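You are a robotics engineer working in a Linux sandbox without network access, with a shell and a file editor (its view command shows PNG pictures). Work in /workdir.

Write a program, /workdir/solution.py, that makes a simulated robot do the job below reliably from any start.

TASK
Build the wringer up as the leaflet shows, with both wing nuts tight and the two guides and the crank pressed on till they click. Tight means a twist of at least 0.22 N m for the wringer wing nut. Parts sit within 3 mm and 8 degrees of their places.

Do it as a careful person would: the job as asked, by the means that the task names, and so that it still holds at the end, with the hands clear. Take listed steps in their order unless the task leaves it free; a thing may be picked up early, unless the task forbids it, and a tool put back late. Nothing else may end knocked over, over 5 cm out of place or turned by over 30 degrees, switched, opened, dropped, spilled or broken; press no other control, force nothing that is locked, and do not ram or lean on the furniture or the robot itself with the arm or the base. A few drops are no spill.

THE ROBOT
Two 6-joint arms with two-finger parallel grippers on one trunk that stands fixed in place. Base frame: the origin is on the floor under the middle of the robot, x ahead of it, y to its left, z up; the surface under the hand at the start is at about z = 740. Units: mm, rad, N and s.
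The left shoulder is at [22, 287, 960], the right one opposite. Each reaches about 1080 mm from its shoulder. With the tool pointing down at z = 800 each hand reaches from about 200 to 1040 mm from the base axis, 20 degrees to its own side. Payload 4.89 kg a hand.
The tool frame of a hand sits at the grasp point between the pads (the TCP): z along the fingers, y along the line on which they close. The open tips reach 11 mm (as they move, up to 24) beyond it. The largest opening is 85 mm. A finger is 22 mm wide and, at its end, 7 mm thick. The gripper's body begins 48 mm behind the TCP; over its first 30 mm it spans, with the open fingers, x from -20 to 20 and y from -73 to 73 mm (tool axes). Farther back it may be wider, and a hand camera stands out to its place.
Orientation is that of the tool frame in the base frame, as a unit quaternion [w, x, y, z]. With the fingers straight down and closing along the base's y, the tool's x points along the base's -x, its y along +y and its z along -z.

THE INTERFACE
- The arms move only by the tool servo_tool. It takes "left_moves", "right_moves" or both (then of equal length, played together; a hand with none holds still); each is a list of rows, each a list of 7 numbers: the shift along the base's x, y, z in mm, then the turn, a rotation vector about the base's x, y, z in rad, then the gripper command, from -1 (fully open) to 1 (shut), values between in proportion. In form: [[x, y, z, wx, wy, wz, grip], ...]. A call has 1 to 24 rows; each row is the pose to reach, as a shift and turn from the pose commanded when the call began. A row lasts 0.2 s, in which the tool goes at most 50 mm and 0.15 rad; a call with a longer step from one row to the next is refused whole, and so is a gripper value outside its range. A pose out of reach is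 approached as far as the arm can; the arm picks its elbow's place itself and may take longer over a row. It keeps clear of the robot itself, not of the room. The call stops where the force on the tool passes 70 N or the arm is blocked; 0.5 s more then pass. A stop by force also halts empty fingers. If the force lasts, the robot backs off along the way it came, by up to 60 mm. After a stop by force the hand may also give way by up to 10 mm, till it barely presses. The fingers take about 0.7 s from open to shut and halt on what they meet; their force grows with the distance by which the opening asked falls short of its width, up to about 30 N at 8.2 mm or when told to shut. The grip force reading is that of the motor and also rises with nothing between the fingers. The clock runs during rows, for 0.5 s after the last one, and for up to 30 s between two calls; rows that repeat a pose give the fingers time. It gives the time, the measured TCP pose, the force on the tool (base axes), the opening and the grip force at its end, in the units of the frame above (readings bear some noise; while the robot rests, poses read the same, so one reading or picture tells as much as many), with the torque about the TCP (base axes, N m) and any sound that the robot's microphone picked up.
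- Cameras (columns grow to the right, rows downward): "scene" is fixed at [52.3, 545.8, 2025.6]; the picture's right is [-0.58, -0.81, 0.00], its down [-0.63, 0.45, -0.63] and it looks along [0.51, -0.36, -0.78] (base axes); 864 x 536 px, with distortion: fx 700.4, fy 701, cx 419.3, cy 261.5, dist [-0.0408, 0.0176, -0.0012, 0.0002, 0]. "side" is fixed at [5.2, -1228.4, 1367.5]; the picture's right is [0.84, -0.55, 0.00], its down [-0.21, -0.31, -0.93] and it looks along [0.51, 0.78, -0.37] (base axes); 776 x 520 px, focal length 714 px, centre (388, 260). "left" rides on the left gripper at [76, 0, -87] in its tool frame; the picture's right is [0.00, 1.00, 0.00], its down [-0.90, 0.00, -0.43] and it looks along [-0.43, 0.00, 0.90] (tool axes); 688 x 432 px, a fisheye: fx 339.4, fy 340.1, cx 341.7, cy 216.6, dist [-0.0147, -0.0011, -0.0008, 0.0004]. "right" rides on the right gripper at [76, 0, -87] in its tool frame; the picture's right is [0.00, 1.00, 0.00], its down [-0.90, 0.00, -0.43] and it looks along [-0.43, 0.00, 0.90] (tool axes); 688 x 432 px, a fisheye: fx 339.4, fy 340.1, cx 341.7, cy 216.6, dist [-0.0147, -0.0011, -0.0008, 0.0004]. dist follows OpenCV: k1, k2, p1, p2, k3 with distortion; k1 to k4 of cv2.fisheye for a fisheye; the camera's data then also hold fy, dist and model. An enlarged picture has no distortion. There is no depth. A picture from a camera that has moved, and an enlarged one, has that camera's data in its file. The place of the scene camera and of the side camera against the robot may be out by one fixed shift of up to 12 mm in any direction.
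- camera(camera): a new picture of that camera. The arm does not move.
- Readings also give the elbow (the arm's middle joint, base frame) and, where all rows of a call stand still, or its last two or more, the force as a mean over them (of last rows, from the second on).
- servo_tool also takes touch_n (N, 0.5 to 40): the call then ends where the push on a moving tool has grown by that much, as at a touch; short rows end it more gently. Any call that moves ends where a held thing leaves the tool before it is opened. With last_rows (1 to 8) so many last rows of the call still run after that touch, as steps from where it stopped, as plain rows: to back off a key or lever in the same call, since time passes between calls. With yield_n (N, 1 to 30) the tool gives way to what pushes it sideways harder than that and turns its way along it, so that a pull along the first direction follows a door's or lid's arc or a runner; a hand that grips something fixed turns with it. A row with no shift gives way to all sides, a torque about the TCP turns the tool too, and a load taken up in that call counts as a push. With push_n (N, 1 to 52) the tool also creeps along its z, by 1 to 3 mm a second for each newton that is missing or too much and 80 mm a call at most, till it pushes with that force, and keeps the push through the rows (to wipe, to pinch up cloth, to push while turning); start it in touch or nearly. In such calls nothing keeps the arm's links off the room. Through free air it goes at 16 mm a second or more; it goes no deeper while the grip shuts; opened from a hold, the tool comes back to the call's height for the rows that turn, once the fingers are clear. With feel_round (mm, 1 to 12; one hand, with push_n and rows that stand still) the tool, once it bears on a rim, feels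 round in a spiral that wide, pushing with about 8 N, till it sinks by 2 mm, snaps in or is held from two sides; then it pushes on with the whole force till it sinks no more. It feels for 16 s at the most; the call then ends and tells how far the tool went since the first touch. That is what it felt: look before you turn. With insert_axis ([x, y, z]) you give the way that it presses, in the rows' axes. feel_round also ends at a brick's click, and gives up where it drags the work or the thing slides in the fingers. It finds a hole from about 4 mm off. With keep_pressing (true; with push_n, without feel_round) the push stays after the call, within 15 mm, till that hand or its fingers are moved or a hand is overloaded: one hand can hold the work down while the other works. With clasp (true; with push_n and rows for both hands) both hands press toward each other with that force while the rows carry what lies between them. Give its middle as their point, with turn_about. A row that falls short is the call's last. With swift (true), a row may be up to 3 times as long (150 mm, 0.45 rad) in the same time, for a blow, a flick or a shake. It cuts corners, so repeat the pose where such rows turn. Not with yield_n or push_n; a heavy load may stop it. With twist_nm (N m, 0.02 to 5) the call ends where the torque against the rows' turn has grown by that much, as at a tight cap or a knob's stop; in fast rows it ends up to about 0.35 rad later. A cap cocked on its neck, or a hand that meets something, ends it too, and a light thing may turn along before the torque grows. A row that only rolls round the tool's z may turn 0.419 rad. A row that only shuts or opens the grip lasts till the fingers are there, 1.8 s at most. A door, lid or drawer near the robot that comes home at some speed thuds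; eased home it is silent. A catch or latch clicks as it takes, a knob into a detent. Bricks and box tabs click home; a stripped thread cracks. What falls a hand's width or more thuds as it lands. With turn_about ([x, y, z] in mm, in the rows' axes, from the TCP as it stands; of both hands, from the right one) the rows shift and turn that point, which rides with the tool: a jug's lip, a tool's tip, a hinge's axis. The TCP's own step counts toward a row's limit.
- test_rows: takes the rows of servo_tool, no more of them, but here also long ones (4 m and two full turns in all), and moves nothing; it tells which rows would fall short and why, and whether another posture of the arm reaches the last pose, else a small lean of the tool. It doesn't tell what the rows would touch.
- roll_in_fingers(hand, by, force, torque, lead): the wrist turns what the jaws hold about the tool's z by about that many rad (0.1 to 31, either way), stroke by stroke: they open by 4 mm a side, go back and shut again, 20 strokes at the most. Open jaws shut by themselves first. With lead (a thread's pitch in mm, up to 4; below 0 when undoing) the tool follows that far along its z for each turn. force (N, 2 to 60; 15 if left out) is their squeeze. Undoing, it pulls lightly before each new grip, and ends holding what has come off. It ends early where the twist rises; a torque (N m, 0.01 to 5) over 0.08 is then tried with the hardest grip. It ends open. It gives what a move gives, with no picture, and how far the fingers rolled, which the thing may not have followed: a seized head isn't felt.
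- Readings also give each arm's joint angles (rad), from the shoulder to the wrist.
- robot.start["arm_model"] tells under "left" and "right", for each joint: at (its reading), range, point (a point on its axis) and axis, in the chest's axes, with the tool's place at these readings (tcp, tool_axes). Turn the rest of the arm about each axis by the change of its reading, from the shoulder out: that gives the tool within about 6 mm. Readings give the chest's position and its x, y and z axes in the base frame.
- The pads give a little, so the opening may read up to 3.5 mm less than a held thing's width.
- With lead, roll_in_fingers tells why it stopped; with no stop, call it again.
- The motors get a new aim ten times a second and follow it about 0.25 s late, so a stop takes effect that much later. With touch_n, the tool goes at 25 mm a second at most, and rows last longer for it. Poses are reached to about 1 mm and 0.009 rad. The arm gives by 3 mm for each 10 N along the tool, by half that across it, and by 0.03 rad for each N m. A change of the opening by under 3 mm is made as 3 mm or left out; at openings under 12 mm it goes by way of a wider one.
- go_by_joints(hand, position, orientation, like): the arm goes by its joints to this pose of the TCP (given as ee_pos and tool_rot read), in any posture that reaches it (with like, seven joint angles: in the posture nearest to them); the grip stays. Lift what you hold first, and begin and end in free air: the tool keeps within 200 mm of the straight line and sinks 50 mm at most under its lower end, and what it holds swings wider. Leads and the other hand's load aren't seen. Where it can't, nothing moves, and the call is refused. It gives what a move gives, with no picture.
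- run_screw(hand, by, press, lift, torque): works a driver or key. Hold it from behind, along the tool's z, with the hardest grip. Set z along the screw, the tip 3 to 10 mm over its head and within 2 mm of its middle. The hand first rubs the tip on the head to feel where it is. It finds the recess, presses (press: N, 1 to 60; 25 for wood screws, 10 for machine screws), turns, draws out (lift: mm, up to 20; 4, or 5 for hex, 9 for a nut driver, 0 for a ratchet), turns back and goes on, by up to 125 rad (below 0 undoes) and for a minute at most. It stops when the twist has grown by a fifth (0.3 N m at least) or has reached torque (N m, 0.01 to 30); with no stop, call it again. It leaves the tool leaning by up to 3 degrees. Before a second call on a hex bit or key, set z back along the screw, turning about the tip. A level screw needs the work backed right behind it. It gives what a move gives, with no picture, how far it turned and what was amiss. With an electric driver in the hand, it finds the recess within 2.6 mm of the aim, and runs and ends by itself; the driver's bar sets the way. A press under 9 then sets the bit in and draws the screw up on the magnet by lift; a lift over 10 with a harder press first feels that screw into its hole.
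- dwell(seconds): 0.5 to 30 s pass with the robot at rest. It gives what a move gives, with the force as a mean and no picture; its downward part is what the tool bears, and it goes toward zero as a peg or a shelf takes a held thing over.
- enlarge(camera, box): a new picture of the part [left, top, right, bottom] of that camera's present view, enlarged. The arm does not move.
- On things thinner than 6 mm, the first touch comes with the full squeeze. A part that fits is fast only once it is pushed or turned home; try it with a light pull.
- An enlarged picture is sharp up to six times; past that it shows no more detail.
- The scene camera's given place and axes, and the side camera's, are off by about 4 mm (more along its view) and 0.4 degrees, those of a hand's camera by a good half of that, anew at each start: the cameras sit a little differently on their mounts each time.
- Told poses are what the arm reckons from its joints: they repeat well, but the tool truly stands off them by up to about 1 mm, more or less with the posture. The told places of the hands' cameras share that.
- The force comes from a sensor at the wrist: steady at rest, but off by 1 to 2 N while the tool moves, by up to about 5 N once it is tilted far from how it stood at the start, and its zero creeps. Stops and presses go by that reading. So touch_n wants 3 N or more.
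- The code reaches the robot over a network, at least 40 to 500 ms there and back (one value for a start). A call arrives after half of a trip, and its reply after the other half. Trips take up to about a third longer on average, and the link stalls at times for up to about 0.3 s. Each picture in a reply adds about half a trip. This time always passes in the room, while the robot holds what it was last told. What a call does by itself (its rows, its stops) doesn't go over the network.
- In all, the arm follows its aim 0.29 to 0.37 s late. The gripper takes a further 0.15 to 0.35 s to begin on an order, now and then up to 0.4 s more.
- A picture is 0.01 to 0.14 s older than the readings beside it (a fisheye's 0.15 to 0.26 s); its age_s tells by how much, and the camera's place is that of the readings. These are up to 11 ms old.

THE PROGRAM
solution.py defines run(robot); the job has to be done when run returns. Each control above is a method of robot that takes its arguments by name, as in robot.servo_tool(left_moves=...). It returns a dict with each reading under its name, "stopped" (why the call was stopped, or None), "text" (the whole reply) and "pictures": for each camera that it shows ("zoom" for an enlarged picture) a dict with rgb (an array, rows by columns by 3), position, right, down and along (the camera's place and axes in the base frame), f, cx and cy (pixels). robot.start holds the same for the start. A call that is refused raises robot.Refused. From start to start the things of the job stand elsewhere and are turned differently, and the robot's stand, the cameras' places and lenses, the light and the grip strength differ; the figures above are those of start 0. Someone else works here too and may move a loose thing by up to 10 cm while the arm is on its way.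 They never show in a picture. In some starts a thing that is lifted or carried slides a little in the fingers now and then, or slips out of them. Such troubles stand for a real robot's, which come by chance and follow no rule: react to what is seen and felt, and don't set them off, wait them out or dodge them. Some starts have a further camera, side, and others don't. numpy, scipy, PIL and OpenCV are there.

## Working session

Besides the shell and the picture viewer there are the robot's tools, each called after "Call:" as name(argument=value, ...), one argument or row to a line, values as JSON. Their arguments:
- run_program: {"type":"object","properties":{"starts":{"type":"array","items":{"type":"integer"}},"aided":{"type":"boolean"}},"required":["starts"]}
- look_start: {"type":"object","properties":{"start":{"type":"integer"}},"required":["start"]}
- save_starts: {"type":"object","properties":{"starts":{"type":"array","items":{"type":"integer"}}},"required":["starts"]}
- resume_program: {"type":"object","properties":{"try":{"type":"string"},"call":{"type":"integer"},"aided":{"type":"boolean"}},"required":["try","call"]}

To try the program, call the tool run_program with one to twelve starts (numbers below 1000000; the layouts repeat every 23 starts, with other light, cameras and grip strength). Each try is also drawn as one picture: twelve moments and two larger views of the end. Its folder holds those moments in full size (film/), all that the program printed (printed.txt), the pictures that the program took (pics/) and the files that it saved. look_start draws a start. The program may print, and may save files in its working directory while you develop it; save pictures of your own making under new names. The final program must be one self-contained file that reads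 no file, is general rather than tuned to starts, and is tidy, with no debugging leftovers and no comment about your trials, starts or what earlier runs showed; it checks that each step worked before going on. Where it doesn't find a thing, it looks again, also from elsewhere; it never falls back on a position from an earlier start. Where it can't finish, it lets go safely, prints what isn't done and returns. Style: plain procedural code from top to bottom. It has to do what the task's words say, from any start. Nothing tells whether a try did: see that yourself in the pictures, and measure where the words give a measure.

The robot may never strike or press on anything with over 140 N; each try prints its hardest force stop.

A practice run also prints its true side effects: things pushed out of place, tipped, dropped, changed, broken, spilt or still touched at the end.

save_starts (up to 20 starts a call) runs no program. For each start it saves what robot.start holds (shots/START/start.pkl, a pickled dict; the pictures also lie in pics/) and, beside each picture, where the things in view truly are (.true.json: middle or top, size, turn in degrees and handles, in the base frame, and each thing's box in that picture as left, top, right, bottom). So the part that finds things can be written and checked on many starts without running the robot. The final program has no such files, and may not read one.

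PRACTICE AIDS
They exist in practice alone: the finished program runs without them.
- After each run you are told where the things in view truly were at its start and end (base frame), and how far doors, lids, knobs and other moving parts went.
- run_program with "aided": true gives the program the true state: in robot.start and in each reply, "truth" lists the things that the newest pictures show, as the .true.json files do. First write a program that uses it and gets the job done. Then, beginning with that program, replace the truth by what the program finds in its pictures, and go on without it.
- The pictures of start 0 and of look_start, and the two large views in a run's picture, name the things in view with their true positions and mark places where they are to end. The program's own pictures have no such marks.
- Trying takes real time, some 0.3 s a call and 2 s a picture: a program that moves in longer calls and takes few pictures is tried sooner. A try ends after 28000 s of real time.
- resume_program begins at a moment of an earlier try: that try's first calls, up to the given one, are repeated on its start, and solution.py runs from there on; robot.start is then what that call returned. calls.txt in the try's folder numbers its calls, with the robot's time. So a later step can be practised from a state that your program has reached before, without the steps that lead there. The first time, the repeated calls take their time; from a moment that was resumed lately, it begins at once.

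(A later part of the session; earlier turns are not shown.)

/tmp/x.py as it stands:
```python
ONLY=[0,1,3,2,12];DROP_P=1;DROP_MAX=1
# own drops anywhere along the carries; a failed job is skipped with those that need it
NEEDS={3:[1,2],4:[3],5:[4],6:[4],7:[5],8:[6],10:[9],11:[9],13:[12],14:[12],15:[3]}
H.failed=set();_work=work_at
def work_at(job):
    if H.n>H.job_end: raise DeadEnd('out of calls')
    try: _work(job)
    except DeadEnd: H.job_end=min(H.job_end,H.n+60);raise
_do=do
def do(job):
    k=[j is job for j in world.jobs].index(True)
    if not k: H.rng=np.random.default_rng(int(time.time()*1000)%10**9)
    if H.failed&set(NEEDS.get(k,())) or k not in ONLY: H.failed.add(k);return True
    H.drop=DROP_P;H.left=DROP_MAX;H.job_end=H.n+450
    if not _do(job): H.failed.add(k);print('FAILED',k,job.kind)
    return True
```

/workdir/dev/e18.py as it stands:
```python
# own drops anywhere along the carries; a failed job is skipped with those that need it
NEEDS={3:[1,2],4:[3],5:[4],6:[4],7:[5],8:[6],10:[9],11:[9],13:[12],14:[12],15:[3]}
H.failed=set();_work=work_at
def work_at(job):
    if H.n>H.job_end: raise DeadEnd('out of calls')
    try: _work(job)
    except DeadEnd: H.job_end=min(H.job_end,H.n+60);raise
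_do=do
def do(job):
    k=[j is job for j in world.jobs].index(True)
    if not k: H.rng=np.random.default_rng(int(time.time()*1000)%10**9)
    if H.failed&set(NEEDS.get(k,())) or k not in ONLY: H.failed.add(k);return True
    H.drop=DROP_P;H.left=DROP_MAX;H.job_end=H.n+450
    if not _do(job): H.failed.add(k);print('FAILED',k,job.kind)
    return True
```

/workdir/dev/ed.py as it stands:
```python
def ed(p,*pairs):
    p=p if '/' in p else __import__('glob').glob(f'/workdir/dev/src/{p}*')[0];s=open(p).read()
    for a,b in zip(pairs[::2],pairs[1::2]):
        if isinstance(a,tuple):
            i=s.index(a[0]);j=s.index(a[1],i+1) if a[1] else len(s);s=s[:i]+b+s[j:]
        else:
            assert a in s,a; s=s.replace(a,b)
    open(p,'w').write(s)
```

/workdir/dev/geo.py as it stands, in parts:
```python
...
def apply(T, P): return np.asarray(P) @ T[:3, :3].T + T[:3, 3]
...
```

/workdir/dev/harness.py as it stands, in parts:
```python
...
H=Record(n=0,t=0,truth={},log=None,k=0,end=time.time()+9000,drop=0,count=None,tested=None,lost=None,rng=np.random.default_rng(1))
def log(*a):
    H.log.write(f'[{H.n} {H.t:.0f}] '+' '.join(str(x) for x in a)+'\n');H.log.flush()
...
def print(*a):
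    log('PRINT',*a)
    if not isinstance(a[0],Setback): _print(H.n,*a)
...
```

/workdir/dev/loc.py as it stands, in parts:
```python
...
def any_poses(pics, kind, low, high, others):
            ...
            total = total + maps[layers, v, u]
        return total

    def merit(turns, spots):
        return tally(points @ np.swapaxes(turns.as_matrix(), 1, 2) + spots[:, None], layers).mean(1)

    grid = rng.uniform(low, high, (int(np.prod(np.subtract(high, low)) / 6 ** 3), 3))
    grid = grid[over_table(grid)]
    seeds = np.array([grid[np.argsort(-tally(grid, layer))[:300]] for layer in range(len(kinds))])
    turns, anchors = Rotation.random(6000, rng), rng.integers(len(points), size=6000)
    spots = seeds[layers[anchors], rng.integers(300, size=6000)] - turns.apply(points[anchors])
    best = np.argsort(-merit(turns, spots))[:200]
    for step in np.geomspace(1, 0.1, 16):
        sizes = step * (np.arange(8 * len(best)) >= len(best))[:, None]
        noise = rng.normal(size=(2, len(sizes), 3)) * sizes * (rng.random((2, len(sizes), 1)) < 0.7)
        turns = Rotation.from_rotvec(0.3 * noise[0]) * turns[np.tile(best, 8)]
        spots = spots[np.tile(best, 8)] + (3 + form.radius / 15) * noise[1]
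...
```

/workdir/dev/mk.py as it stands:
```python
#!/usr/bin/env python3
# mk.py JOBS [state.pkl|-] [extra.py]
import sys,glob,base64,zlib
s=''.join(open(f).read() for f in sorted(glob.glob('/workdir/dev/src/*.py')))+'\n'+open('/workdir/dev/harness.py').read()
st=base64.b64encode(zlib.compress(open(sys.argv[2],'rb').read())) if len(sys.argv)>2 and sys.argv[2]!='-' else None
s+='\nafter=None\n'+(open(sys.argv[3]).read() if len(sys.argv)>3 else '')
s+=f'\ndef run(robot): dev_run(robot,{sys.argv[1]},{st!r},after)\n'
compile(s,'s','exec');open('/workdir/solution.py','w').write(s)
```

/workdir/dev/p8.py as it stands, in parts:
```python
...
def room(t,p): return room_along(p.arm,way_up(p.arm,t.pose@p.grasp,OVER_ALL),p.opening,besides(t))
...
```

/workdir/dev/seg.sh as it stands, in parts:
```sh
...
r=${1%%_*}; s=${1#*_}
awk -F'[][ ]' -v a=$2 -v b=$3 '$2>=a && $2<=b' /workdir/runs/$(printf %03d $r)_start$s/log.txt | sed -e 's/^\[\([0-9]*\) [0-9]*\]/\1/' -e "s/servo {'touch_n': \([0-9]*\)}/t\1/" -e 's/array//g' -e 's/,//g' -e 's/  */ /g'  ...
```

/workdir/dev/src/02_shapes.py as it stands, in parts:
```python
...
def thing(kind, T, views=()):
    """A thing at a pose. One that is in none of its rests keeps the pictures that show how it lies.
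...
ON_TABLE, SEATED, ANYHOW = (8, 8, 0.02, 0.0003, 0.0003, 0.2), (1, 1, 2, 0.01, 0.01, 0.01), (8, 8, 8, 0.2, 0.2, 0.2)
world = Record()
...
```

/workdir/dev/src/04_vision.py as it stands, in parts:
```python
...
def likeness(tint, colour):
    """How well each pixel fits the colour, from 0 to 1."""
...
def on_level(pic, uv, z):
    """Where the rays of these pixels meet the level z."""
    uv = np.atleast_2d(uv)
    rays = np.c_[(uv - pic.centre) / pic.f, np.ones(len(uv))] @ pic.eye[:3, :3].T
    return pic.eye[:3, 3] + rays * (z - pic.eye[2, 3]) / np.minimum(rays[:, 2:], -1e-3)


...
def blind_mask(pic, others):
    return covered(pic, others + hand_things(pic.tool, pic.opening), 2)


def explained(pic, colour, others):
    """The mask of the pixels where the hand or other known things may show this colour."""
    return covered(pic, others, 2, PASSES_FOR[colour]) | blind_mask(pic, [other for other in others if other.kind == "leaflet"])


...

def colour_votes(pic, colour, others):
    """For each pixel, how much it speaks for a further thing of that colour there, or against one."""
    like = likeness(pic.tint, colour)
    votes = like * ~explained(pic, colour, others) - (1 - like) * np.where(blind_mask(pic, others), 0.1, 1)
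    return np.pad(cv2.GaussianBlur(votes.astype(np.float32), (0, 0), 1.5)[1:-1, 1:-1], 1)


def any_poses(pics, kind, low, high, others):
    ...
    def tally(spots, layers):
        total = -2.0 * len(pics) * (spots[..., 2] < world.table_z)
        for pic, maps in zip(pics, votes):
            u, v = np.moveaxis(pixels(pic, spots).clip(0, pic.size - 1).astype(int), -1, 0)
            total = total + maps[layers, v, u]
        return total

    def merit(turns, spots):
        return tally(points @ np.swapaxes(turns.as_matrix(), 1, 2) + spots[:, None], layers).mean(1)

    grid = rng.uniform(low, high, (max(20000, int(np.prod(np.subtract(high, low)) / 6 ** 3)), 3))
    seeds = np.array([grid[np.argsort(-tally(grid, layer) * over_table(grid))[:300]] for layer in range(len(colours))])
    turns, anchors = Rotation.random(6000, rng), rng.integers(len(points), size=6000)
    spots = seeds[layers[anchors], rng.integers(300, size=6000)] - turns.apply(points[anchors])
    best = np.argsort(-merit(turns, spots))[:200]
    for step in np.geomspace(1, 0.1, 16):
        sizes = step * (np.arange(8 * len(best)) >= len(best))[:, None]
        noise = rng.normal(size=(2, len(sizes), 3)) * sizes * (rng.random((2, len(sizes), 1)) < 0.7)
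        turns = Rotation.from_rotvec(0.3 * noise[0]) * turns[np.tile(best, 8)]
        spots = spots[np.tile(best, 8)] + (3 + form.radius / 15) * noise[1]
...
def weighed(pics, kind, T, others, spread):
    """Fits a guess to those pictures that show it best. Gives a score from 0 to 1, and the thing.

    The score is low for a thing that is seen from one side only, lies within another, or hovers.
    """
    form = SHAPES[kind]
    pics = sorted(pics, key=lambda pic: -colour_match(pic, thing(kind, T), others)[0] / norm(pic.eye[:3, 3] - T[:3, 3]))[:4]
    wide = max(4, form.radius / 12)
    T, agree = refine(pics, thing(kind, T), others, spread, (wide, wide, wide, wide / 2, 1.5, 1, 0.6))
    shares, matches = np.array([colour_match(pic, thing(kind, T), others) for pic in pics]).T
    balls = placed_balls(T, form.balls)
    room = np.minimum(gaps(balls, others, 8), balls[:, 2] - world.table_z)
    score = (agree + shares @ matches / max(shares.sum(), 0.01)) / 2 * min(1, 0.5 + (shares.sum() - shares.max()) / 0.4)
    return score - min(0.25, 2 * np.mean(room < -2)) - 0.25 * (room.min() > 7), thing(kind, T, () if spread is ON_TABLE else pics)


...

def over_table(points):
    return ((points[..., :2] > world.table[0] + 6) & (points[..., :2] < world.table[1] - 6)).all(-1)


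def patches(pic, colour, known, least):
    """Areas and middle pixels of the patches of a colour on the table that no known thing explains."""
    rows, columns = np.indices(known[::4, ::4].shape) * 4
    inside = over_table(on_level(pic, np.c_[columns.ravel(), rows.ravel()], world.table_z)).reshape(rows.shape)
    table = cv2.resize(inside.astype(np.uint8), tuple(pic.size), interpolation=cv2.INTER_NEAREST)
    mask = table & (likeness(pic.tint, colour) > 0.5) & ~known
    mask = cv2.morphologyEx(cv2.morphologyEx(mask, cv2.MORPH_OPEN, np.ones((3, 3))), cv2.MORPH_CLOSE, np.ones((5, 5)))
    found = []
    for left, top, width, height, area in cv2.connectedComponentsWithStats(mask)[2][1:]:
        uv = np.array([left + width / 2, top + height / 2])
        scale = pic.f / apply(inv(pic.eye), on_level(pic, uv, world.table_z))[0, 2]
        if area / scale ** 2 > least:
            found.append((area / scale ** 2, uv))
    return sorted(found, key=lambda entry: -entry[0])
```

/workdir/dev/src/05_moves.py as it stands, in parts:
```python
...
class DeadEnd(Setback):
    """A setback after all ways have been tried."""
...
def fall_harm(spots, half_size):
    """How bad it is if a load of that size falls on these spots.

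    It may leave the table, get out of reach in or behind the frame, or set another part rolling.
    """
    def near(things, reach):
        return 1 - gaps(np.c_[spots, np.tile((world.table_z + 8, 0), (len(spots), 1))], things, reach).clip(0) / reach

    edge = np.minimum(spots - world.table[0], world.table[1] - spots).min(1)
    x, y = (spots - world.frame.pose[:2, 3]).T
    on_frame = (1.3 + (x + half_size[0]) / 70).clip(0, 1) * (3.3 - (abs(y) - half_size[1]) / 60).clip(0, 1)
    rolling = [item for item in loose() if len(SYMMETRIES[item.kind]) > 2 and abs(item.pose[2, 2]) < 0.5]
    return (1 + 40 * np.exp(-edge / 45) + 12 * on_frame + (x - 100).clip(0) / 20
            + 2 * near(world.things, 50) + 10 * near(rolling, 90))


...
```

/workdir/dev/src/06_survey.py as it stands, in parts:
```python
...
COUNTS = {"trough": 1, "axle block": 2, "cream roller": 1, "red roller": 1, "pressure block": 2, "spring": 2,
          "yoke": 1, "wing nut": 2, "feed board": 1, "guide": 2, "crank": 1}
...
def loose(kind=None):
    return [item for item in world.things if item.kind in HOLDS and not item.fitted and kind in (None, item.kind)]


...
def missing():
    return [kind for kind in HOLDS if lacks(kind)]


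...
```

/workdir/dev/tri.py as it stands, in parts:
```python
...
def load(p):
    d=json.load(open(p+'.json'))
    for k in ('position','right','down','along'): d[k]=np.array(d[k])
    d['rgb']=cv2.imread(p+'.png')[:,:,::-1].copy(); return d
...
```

```bash
cd /workdir/dev; for s in 200 203; do grep -E "=====|PICK|SHOVE|PRINT|DROP|AFTER|STUDY|AT SEAT|locate" ../runs/042_start$s/log.txt | sed -e 's/^\[\([0-9]*\) [0-9]*\]/\1/' -e 's/ \[\[.*//' -e 's/array//g' -e 's/,//g' -e 's/  */ /g' -e 's/\. / /g' -e 's/\[ /[/g' | grep -v "None" | cut -c1-135; echo; done
```

```text
52 STUDY axle block [778 -355 768.]
61 locate axle block 3 69 0.91 (([779 -357 768.]) ([0.5 1 0.5]) ([-0 -0 1.])) cpu 3
61 STUDY wing nut [661 -229 748.]
68 locate wing nut 3 51 1.01 (([662 -230 748.]) ([0.5 0.2 -0.2]) ([-0 1 0.])) cpu 1
82 STUDY axle block [862 -528 768.]
88 locate axle block 3 69 0.94 (([862 -528 768.]) ([0.3 0.7 0.5]) ([0 -0 1.])) cpu 3
88 ===== 0 trough
88 PICK feed board [973 -106 746.] right 21.0 
101 DROP feed board [838 -455.] h 82 v [-65 -129 -2.]
102 PRINT the feed board slipped out of the fingers
108 STUDY feed board [872 -466 746.]
117 locate feed board 4 135 0.9 (([865 -464 762.]) ([0.3 0.8 0.8]) ([-0.12 0.18 0.98])) FREE cpu 2
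117 AFTER ['feed board'] still [] [(['feed' 'board'] [865 -465 761] 47 168)]
117 SHOVE wing nut [926 -255 748.] right 4.7 [-0 -84 0.] 0
136 STUDY wing nut [913 -317 748.]
143 locate wing nut 3 51 1.0 (([913 -317 748.]) ([0.9 0.2 0.7]) ([0.33 0.95 0 ])) cpu 2
143 AFTER ['wing nut'] still [] [(['wing' 'nut'] [661 -230 748] -75 90) (['wing' 'nut'] [912 -317 747] 30 90)]
143 PICK wing nut [913 -317 748.] right 13.7 
164 PICK trough [687 -94 752.] right 0.5 last
185 ===== 1 axle block
185 PICK axle block [779 -357 768.] right 3.7 last
197 DROP axle block [756 -44.] h 245 v [77 12 31.]
198 PRINT the axle block slipped out of the fingers
207 locate axle block 2 250 0.66 (([556 106 768.]) ([-318 651.3 -0.5]) ([0 -0 1.])) cpu 2
207 STUDY axle block [556 106 768.]
214 locate axle block 3 69 0.37 (([555 106 761.]) ([-319 650.7 -7.7]) ([-0 -1 -0.])) cpu 3
219 STUDY axle block [875 -544 768.]
228 locate axle block 4 69 0.87 (([874 -544 769.]) ([0.4 0.7 -0.5]) ([0 0 1.])) cpu 4
228 AFTER ['axle block'] still [] [(['axle' 'block'] [874 -545 769] 3 0) (['axle' 'block'] [231 370 16] 173 90)]
228 PICK ROUGH axle block [862 -528 768.] right 9.9 67 [45 -27 -25.]
234 PRINT the axle block is not clearly seen where it was
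234 STUDY axle block [862 -528 768.]
244 locate axle block 4 69 0.25 (([869 -523 768.]) ([-5.1 22.1 -0.5]) ([0 0 1.])) cpu 2
249 locate axle block 2 250 0.65 (([753 -845 761.]) ([-120.7 -299.7 -7.7]) ([-0 1 -0.])) cpu 1
257 locate axle block 4 250 0.66 (([719 -845 768.]) ([-155.5 -299.7 -0.5]) ([-0 0 -1.])) cpu 2
257 STUDY axle block [719 -845 768.]
265 locate axle block 3 69 0.41 (([718 -847 756.]) ([-155.9 -301.9 -13.3]) ([1 0 -0.])) cpu 3
271 locate axle block 4 250 0.4 (([850 -268 849.]) ([-23.7 277 80.4]) ([0 -0 1.])) FREE cpu 2
275 locate axle block 4 250 0.67 (([663 -805 766.]) ([-210.7 -260 -3 ]) ([0.91 0.42 -0.05])) FREE cpu 2
275 STUDY axle block [663 -805 766.]
283 locate axle block 3 69 0.52 (([634 -861 761.]) ([-240.1 -316.4 -7.7]) ([-0 -1 0.])) cpu 3
289 locate axle block 4 250 0.4 (([850 -268 849.]) ([-23.7 277 80.4]) ([0 -0 1.])) FREE cpu 2
296 locate axle block 4 250 0.4 (([850 -268 849.]) ([-23.7 277 80.4]) ([0 -0 1.])) FREE cpu 2
300 locate axle block 4 250 0.4 (([850 -268 849.]) ([-23.7 277 80.4]) ([0 -0 1.])) FREE cpu 2
302 AFTER ['axle block'] still ['axle block'] [(['axle' 'block'] [874 -545 769] 3 0) (['axle' 'block'] [231 370 16] 173 90)]
302 PICK axle block [874 -544 769.] right 3.7 last
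323 ===== 2 axle block
332 locate axle block 2 1500 0.4 (([850 -268 849.]) ([0.3 -237 -0.6]) ([0 -0 1.])) FREE cpu 1
339 locate axle block 4 1500 0.64 (([801 545 768.]) ([-49.2 575.9 -81.5]) ([-0 0 -1.])) cpu 2
339 STUDY axle block [801 545 768.]
345 locate axle block 3 69 0.43 (([803 546 768.]) ([-46.8 577.3 -81.5]) ([-0 -0 -1.])) cpu 2
353 locate axle block 4 1500 0.59 (([664 -853 756.]) ([-185.7 -821.6 -94.3]) ([1 -0 0.])) cpu 3
353 STUDY axle block [664 -853 756.]
361 locate axle block 3 69 0.44 (([691 -842 761.]) ([-158.7 -811.5 -88.7]) ([-0 1 -0.])) cpu 3
367 locate axle block 4 1500 0.47 (([575 -293 761.]) ([-275.3 -261.8 -88.7]) ([0 1 0.])) cpu 3
371 locate axle block 4 1500 0.47 (([574 -293 761.]) ([-276.3 -261.9 -88.7]) ([-0 1 0.])) cpu 3
378 locate axle block 4 1500 0.4 (([850 -268 849.]) ([0.3 -237 -0.6]) ([0 -0 1.])) FREE cpu 2
382 locate axle block 4 1500 0.66 (([573 11 765.]) ([-276.6 41.6 -85.4]) ([0.35 0.93 0 ])) FREE cpu 3
382 STUDY axle block [573 11 765.]
391 locate axle block 3 69 0.32 (([571 12 756.]) ([-278.8 43.1 -94.3]) ([1 -0 0.])) cpu 3
396 AFTER ['axle block'] still ['axle block'] [(['axle' 'block'] [850 -31 850] 90 0) (['axle' 'block'] [231 370 16] 173 90)]
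396 PRINT no axle block can be got at
406 locate axle block 2 1500 0.4 (([850 -268 849.]) ([0.3 -237 -0.6]) ([0 -0 1.])) FREE cpu 1
413 locate axle block 4 1500 0.63 (([800 545 768.]) ([-50.3 575.5 -81.5]) ([0 -0 -1.])) cpu 2
413 STUDY axle block [800 545 768.]
420 locate axle block 3 69 0.44 (([803 546 768.]) ([-47.1 577.4 -81.5]) ([0 -0 -1.])) cpu 3
428 locate axle block 4 1500 0.66 (([632 -850 768.]) ([-218.5 -819.2 -81.5]) ([-0 -0 1.])) cpu 3
428 STUDY axle block [632 -850 768.]
436 locate axle block 3 69 0.48 (([630 -850 756.]) ([-220.4 -818.8 -94.3]) ([-1 0 0.])) cpu 3
443 locate axle block 4 1500 0.47 (([575 -293 761.]) ([-275.3 -261.6 -88.7]) ([0 1 0.])) cpu 3
447 locate axle block 4 1500 0.47 (([572 -303 761.]) ([-278.3 -271.7 -88.7]) ([-0 1 0.])) cpu 3
454 locate axle block 4 1500 0.4 (([850 -268 849.]) ([0.3 -237 -0.6]) ([0 -0 1.])) FREE cpu 2
458 locate axle block 4 1500 0.6 (([573 11 764.]) ([-277.5 41.6 -86.4]) ([-0.36 -0.93 -0.03])) FREE cpu 3
458 STUDY axle block [573 11 764.]
467 locate axle block 3 69 0.31 (([574 14 761.]) ([-276.2 44.8 -88.7]) ([-0 -1 -0.])) cpu 3
472 AFTER ['axle block'] still ['axle block'] [(['axle' 'block'] [850 -31 850] 90 0) (['axle' 'block'] [231 370 16] 173 90)]
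472 PRINT no axle block can be got at
472 PRINT out of calls
472 PRINT FAILED 2 axle block
472 ===== 3 cream roller
472 ===== 4 red roller
472 ===== 5 pressure block
472 ===== 6 pressure block
472 ===== 7 spring
472 ===== 8 spring
472 ===== 9 yoke
472 ===== 10 wing nut
472 ===== 11 wing nut
472 ===== 12 feed board
472 PICK feed board [865 -464 762.] right 10.4 
484 DROP feed board [839 -515.] h 45 v [-26 -57 0.]
485 PRINT the feed board slipped out of the fingers
491 STUDY feed board [847 -500 746.]
498 STUDY guide [1002 -591 751.]
515 STUDY axle block [561 -483 768.]
552 AFTER ['axle block' 'feed board'] still ['axle block'] []
552 PICK feed board [847 -501 746.] right 3.2 last
583 ===== 13 guide
583 ===== 14 guide
583 ===== 15 crank
585 PRINT real 1635 cpu 347

55 STUDY pressure block [702 -265 761.]
64 locate pressure block 3 64 0.96 (([701 -266 761.]) ([0.5 -0.1 0.6]) ([0 0 1.])) cpu 2
64 STUDY axle block [1008 -244 768.]
71 locate axle block 3 69 0.94 (([1008 -246 769.]) ([0.3 0.1 0.5]) ([-0 0 1.])) cpu 3
84 STUDY wing nut [639 -346 748.]
90 locate wing nut 3 51 0.99 (([639 -347 748.]) ([-0.1 -0.7 -0.2]) ([-0 1 0.])) cpu 2
90 ===== 0 trough
90 PICK trough [674 -28 752.] right 0.4 last
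102 DROP trough [703 -41.] h 120 v [37 -15 62.]
103 PRINT the trough slipped out of the fingers
108 STUDY trough [694 -35 752.]
114 locate trough 3 125 0.91 (([695 -37 758.]) ([0.6 -0.3 0.4]) ([-0.01 -0.25 0.97])) FREE cpu 2
114 AFTER ['trough'] still [] [(['drip' 'trough'] [694 -37 758] 49 13)]
114 PICK trough [695 -37 758.] right 5.1 
133 PICK trough [771 -555 752.] right 0.4 last
155 ===== 1 axle block
155 PICK axle block [702 -401 768.] right 4.9 last
167 DROP axle block [777 -13.] h 251 v [73 32 31.]
168 PRINT the axle block slipped out of the fingers
180 locate axle block 2 250 0.64 (([549 -131 756.]) ([-458.9 115.1 -12.3]) ([-1 -0 0.])) cpu 2
187 locate axle block 4 250 0.67 (([549 -139 772.]) ([-459.3 107.1 4.1]) ([-0.67 0.74 0.06])) FREE cpu 3
187 STUDY axle block [549 -139 772.]
194 locate axle block 3 69 0.57 (([530 -190 756.]) ([-478.1 56.3 -12.3]) ([1 -0 0.])) cpu 3
201 locate axle block 4 250 0.51 (([563 -102 761.]) ([-444.5 143.7 -6.7]) ([-0 -1 0.])) cpu 2
204 STUDY wing nut [641 -340 746.]
213 locate wing nut 3 51 1.0 (([639 -347 748.]) ([-0.3 -0.6 -0.2]) ([-0 1 0.])) cpu 1
217 locate axle block 4 250 0.42 (([573 -248 761.]) ([-435.1 -2.1 -6.7]) ([-0 -1 0.])) cpu 3
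221 locate axle block 4 250 0.41 (([852 -219 849.]) ([-156.5 27.3 81.5]) ([0 -0 1.])) FREE cpu 3
228 locate axle block 4 250 0.4 (([850 -218 849.]) ([-157.8 27.9 81 ]) ([-0 -0 1.])) FREE cpu 1
232 locate axle block 4 250 0.6 (([576 18 772.]) ([-431.8 263.8 4.4]) ([-0.34 0.8 0.5 ])) FREE cpu 3
234 AFTER ['axle block'] still ['axle block'] [(['axle' 'block'] [1008 -246 768] -95 0) (['axle' 'block'] [-925 -537 16] -28 90)]
234 PICK axle block [1008 -246 769.] right 5.4 last
254 ===== 2 axle block
266 locate axle block 2 1500 0.4 (([850 -218 849.]) ([0.2 -237.5 -0.5]) ([0 -0 1.])) FREE cpu 1
273 locate axle block 4 1500 0.59 (([832 596 769.]) ([-18.1 576.6 -81.5]) ([-0 0 -1.])) cpu 2
273 STUDY axle block [832 596 769.]
280 locate axle block 3 69 0.44 (([828 598 769.]) ([-22.5 579 -81.5]) ([-0 -0 -1.])) cpu 2
288 locate axle block 4 1500 0.62 (([719 -824 756.]) ([-130.9 -843.4 -94.3]) ([1 -0 -0.])) cpu 3
288 STUDY axle block [719 -824 756.]
296 locate axle block 3 69 0.49 (([731 -808 756.]) ([-119 -826.7 -94.3]) ([1 0 0.])) cpu 3
302 locate axle block 4 1500 0.57 (([566 -285 782.]) ([-284 -303.7 -67.9]) ([0.09 0.71 -0.7 ])) FREE cpu 3
302 STUDY axle block [566 -285 782.]
311 locate axle block 3 69 0.55 (([526 -236 756.]) ([-324.5 -255.4 -94.3]) ([-1 0 -0.])) cpu 3
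318 locate axle block 4 1500 0.56 (([570 -287 784.]) ([-279.8 -305.6 -65.7]) ([-0.28 0.56 -0.78])) FREE cpu 3
318 STUDY axle block [570 -287 784.]
327 locate axle block 3 69 0.62 (([538 -309 769.]) ([-312.2 -327.7 -81.5]) ([-0 -0 1.])) cpu 3
327 AFTER ['axle block'] still [] [(['axle' 'block'] [850 19 850] -90 0) (['axle' 'block'] [-925 -537 16] -28 90)]
327 PICK axle block [538 -309 769.] right 3.0 last
333 PRINT the axle block is not clearly seen where it was
333 STUDY axle block [538 -309 769.]
342 locate axle block 3 69 0.53 (([533 -335 756.]) ([-317.5 -354.3 -94.3]) ([-1 0 -0.])) cpu 3
347 locate axle block 2 250 0.72 (([549 -236 756.]) ([-301 -255.1 -94.3]) ([1 -0 0.])) cpu 1
347 STUDY axle block [549 -236 756.]
354 locate axle block 3 69 0.56 (([520 -299 756.]) ([-329.6 -317.6 -94.3]) ([1 -0 0.])) cpu 3
363 locate axle block 4 250 0.63 (([556 -123 756.]) ([-294.3 -142.5 -94.3]) ([1 -0 0.])) cpu 2
369 locate axle block 4 250 0.11 (([700 -412 924.]) ([-150.5 -431.4 74.2]) ([0.91 0.04 0.42])) FREE cpu 2
373 locate axle block 4 250 0.5 (([571 -278 761.]) ([-278.6 -296.7 -88.7]) ([-0 1 -0.])) cpu 2
377 locate axle block 4 250 0.51 (([569 -281 761.]) ([-281.3 -299.8 -88.7]) ([-0 1 -0.])) cpu 2
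384 locate axle block 4 250 0.15 (([648 -563 854.]) ([-201.6 -582.4 4.1]) ([-0.18 -0.92 -0.35])) FREE cpu 1
388 locate axle block 4 250 0.63 (([580 -21 784.]) ([-269.9 -40.4 -66.1]) ([0.34 0.71 -0.61])) FREE cpu 2
390 AFTER ['axle block'] still ['axle block'] [(['axle' 'block'] [850 19 850] -90 0) (['axle' 'block'] [-925 -537 16] -28 90)]
395 locate axle block 2 1500 0.4 (([850 -218 849.]) ([0.2 -237.5 -0.5]) ([0 -0 1.])) FREE cpu 1
403 locate axle block 4 1500 0.4 (([850 -218 849.]) ([0.2 -237.5 -0.5]) ([0 -0 1.])) FREE cpu 2
409 locate axle block 4 1500 0.63 (([832 596 769.]) ([-18.3 577.2 -81.5]) ([0 -0 1.])) cpu 2
409 STUDY axle block [832 596 769.]
416 locate axle block 3 69 0.5 (([827 598 768.]) ([-22.7 579 -81.5]) ([0 0 1.])) cpu 2
421 locate axle block 4 1500 0.49 (([572 -278 761.]) ([-278.5 -297.1 -88.7]) ([0 -1 -0.])) cpu 3
425 locate axle block 4 1500 0.51 (([569 -278 761.]) ([-280.9 -297 -88.7]) ([-0 1 -0.])) cpu 3
425 STUDY axle block [569 -278 761.]
434 locate axle block 3 69 0.56 (([530 -298 773.]) ([-320.4 -316.6 -76.9]) ([0.48 0.88 0 ])) FREE cpu 3
439 locate axle block 4 1500 0.4 (([850 -218 849.]) ([0.2 -237.5 -0.5]) ([0 -0 1.])) FREE cpu 2
443 locate axle block 4 1500 0.62 (([576 18 773.]) ([-273.6 -0.6 -76.6]) ([0.34 0.07 -0.94])) FREE cpu 3
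443 STUDY axle block [576 18 773.]
452 locate axle block 3 69 0.18 (([592 -63 835.]) ([-258.2 -81.5 -15.2]) ([-0.27 -0.94 0.2 ])) FREE cpu 2
457 AFTER ['axle block'] still ['axle block'] [(['axle' 'block'] [850 19 850] -90 0) (['axle' 'block'] [-925 -537 16] -28 90)]
457 PRINT no axle block can be got at
467 locate axle block 2 1500 0.4 (([850 -218 849.]) ([0.2 -237.5 -0.5]) ([0 -0 1.])) FREE cpu 2
474 locate axle block 4 1500 0.56 (([807 592 768.]) ([-42.7 573.3 -81.5]) ([-0 -0 1.])) cpu 3
474 STUDY axle block [807 592 768.]
481 locate axle block 3 69 0.41 (([808 593 768.]) ([-42.1 574.2 -81.5]) ([0 -0 1.])) cpu 3
489 locate axle block 4 1500 0.62 (([712 -832 756.]) ([-138 -850.8 -94.3]) ([-1 -0 -0.])) cpu 3
489 STUDY axle block [712 -832 756.]
497 locate axle block 3 69 0.48 (([712 -831 756.]) ([-137.7 -849.9 -94.3]) ([-1 0 -0.])) cpu 3
503 locate axle block 4 1500 0.57 (([571 -283 783.]) ([-278.7 -302.1 -67.1]) ([-0.11 0.72 -0.69])) FREE cpu 3
503 STUDY axle block [571 -283 783.]
512 locate axle block 3 69 0.56 (([529 -233 768.]) ([-321.4 -251.5 -81.5]) ([0 -0 1.])) cpu 3
519 locate axle block 4 1500 0.42 (([577 -247 769.]) ([-273.4 -266.1 -81.5]) ([0 -0 1.])) cpu 3
526 locate axle block 4 1500 0.4 (([850 -218 849.]) ([0.2 -237.5 -0.5]) ([0 -0 1.])) FREE cpu 2
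530 locate axle block 4 1500 0.62 (([577 6 773.]) ([-273.2 -13 -76.6]) ([-0.34 -0.21 0.92])) FREE cpu 3
530 STUDY axle block [577 6 773.]
539 locate axle block 3 69 0.36 (([575 -90 761.]) ([-275.3 -108.8 -88.7]) ([0 1 -0.])) cpu 2
544 AFTER ['axle block'] still ['axle block'] [(['axle' 'block'] [850 19 850] -90 0) (['axle' 'block'] [-925 -537 16] -28 90)]
544 PRINT no axle block can be got at
544 PRINT out of calls
544 PRINT FAILED 2 axle block
544 ===== 3 cream roller
544 ===== 4 red roller
544 ===== 5 pressure block
544 ===== 6 pressure block
544 ===== 7 spring
544 ===== 8 spring
544 ===== 9 yoke
544 ===== 10 wing nut
544 ===== 11 wing nut
544 ===== 12 feed board
544 PICK feed board [1013 -109 746.] right 15.6 
558 DROP feed board [977 -356.] h 95 v [-2 -32 -23.]
559 PRINT the feed board slipped out of the fingers
565 STUDY feed board [948 -298 746.]
572 locate feed board 3 135 1.08 (([948 -299 746.]) ([0.8 0.5 0 ]) ([0 -0 1.])) cpu 2
572 STUDY guide [888 -283 751.]
579 locate spring 3 52 0.7 (([887 -284 749.]) ([245.4 13.1 -6.6]) ([-0 1 0.])) cpu 2
579 locate guide 3 52 0.94 (([888 -283 751.]) ([0.7 0.3 -0.3]) ([-0 1 -0.06])) cpu 2
582 locate axle block 2 250 0.4 (([850 -218 849.]) ([0.2 -237.5 -0.5]) ([0 -0 1.])) FREE cpu 0
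589 locate axle block 4 250 0.4 (([850 -218 849.]) ([0.2 -237.5 -0.5]) ([0 -0 1.])) FREE cpu 1
594 locate axle block 4 250 0.4 (([850 -218 849.]) ([0.2 -237.5 -0.5]) ([0 -0 1.])) FREE cpu 2
598 locate axle block 4 250 0.41 (([852 -219 849.]) ([1.7 -237.7 -0.5]) ([0 -0 1.])) FREE cpu 2
602 locate axle block 4 250 0.41 (([852 -219 849.]) ([1.7 -237.7 -0.5]) ([0 -0 1.])) FREE cpu 2
609 locate axle block 4 250 0.4 (([850 -218 849.]) ([0.2 -237.5 -0.5]) ([0 -0 1.])) FREE cpu 2
613 locate axle block 4 250 0.4 (([850 -218 849.]) ([0.2 -237.5 -0.5]) ([0 -0 1.])) FREE cpu 2
615 AFTER ['axle block' 'feed board'] still ['axle block'] [(['axle' 'block'] [850 19 850] -90 0) (['axle' 'block'] [-925 -537 16] -28 
615 PICK feed board [948 -299 746.] right 3.3 last
645 ===== 13 guide
645 ===== 14 guide
645 ===== 15 crank
647 PRINT real 1641 cpu 205
```

```bash
cd /workdir/dev; cat > /tmp/p.py <<'E'
exec(open('ed.py').read())
ed('04',
('def over_table(points):','def patches('),'',
('    rows, columns = np.indices(known','    mask = cv2.morphologyEx(cv2'),'''    mask = (table_mask(pic) & (likeness(pic.tint, colour) > 0.5) & ~known).astype(np.uint8)
''',
'def colour_votes(','''def over_table(points):
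    return ((points[..., :2] > world.table[0] + 6) & (points[..., :2] < world.table[1] - 6)).all(-1)


def table_mask(pic):
    """The mask of the pixels that have the table behind them."""
    rows, columns = np.indices(pic.size[::-1] // 4) * 4
    inside = over_table(on_level(pic, np.c_[columns.ravel(), rows.ravel()], world.table_z)).reshape(rows.shape)
    return cv2.resize(inside.astype(np.uint8), tuple(pic.size), interpolation=cv2.INTER_NEAREST) > 0


def colour_votes(''',
'''    votes = like * ~explained(pic, colour, others) - (1 - like) * np.where(blind_mask(pic, others), 0.1, 1)''',
'''    fresh = ~explained(pic, colour, others) * np.where(table_mask(pic), 1, 0.15)
    votes = like * fresh - (1 - like) * np.where(blind_mask(pic, others), 0.1, 1)''',
'-tally(grid, layer) * over_table(grid))','-tally(grid, layer))',
'''    The score is low for a thing that is seen from one side only, lies within another, or hovers.''',
'''    The score is low for a thing that is seen from one side only, lies within another, or bears on nothing.''',
'''    return score - min(0.25, 2 * np.mean(room < -2)) - 0.25 * (room.min() > 7), thing(kind, T, () if spread is ON_TABLE else pics)''',
'''    score -= min(0.25, 2 * np.mean(room < -2)) + 0.25 * (room.min() > 7 or not over_table(apply(T, form.middle)))
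    return score, thing(kind, T, () if spread is ON_TABLE else pics)''')
ed('05','''(1.3 + (x + half_size[0]) / 70).clip(0, 1) * (3.3 - (abs(y) - half_size[1]) / 60).clip(0, 1)''','''((95 + x + half_size[0]) / 35).clip(0, 1) * ((165 - abs(y) + half_size[1]) / 35).clip(0, 1)''',
'''It may leave the table, get out of reach in or behind the frame, or set another part rolling.''','''It may leave the table, bounce off the frame or get out of reach behind it, or set another part rolling.''')
E
python3 /tmp/p.py; DRAW=1 python3 dry.py 16 | sed 's/np.float64//g' | awk '{gsub(/  +/," ")}1' | cut -c1-140 | grep True; python3 -c "
import pickle;from types import SimpleNamespace
for s in (200,203): print(pickle.load(open(f'/workdir/runs/042_start{s}/state0.pkl','rb'))['table'].ravel())"
```

```text
pick trough 0.5 True from [687. -96.] to [ 850. -150.] high mm 398 121 of 554 min x high 711.0 top 245.0 rows 24 room 13.5
pick axle block 3.7 True from [ 778. -358.] to [850. -31.] high mm 342 238 of 647 min x high 728.0 top 258.0 rows 23 room 5.8
pick axle block 3.0 True from [ 862. -529.] to [ 850. -269.] high mm 239 106 of 427 min x high 850.0 top 245.0 rows 19 room 5.8
pick cream roller 1.1 True from [658. 179.] to [ 850. -150.] high mm 332 142 of 659 min x high 727.0 top 232.0 rows 26 room 6.1
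pick red roller 1.1 True from [732. 180.] to [ 850. -150.] high mm 330 142 of 666 min x high 723.0 top 232.0 rows 26 room 6.1
pick pressure block 1.5 True from [ 710. -426.] to [850. -31.] high mm 298 150 of 809 min x high 779.0 top 245.0 rows 29 room 5.9
pick pressure block 1.5 True from [ 732. -562.] to [ 850. -269.] high mm 287 164 of 475 min x high 817.0 top 245.0 rows 19 room 5.9
pick spring 1.0 True from [ 822. -635.] to [850. -31.] high mm 225 144 of 992 min x high 793.0 top 245.0 rows 34 room 9.5
pick spring 0.8 True from [ 765. -510.] to [ 850. -269.] high mm 278 69 of 406 min x high 801.0 top 220.0 rows 16 room 10.5
pick yoke 0.9 True from [842. 170.] to [ 850. -150.] high mm 298 205 of 686 min x high 733.0 top 257.0 rows 24 room 14.6
pick wing nut 0.4 True from [ 765. -510.] to [827. -31.] high mm 249 77 of 701 min x high 742.0 top 245.0 rows 26 room 12.9
pick wing nut 0.1 True from [ 765. -510.] to [ 873. -269.] high mm 274 126 of 430 min x high 867.0 top 245.0 rows 16 room 12.9
pick feed board 5.6 True from [ 905. -710.] to [ 794. -150.] high mm 347 0 of 725 min x high 714.0 top 132.0 rows 28 room 6.7
pick guide 0.4 True from [ 765. -510.] to [794. -65.] high mm 195 0 of 598 min x high 736.0 top 145.0 rows 22 room 14.6
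pick guide 0.4 True from [ 865. -590.] to [ 794. -235.] high mm 242 0 of 521 min x high 744.0 top 145.0 rows 20 room 14.6
pick crank 1.2 True from [ 858. -512.] to [ 850. -320.] high mm 0 0 of 233 min x high 9999.0 top 20.0 rows 24 room 10.7
[ 580. -825. 1280.  530.]
[ 580. -785. 1295.  575.]
```

View /workdir/pics/m1.png

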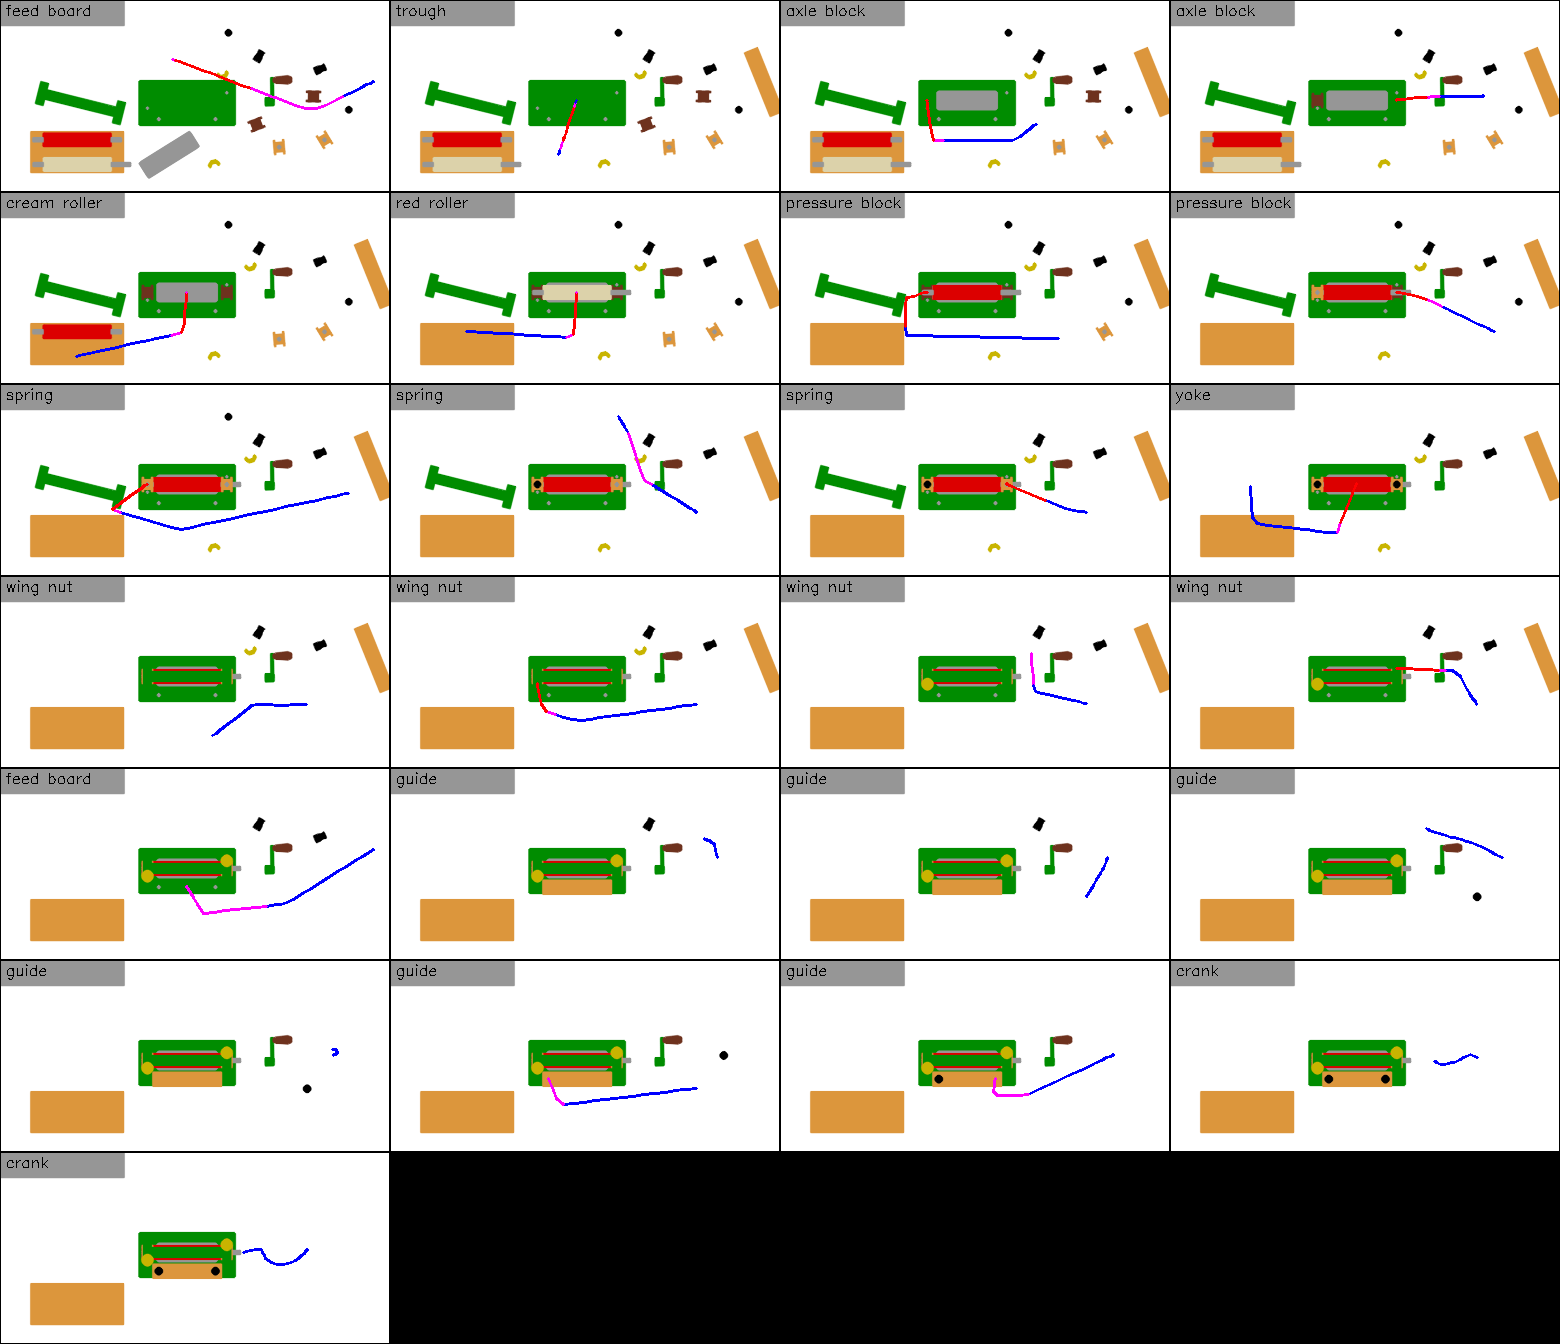

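```bash
cd /workdir/dev; cat >> e18.py <<'E'
H.end=time.time()+11000;H.floor=set();_search=search
def search(*a):
    job=next((j for j in world.jobs if j.kind in H.floor and not j.done and H.job is j),None)
    if job and not loose(job.kind): H.job_end=0;raise DeadEnd('on the floor')
    m=missing();_search(*a)
    for k in missing() if world.surveyed else ():
        if any(v[0][2]<700 and all(w in n for w in k.split()) for (n,_),v in H.seen.items()): log('PRINT FLOOR',k);H.floor.add(k);COUNTS[k]-=1
_do2=do
def do(job): H.job=job;return _do2(job)
E
(echo "ONLY=range(16);DROP_P=.55;DROP_MAX=2"; cat e18.py) > /tmp/x.py; ./mk.py 'range(16)' - /tmp/x.py; cp src/*.py ../bak/src_041b/
```

```text
(no output)
```

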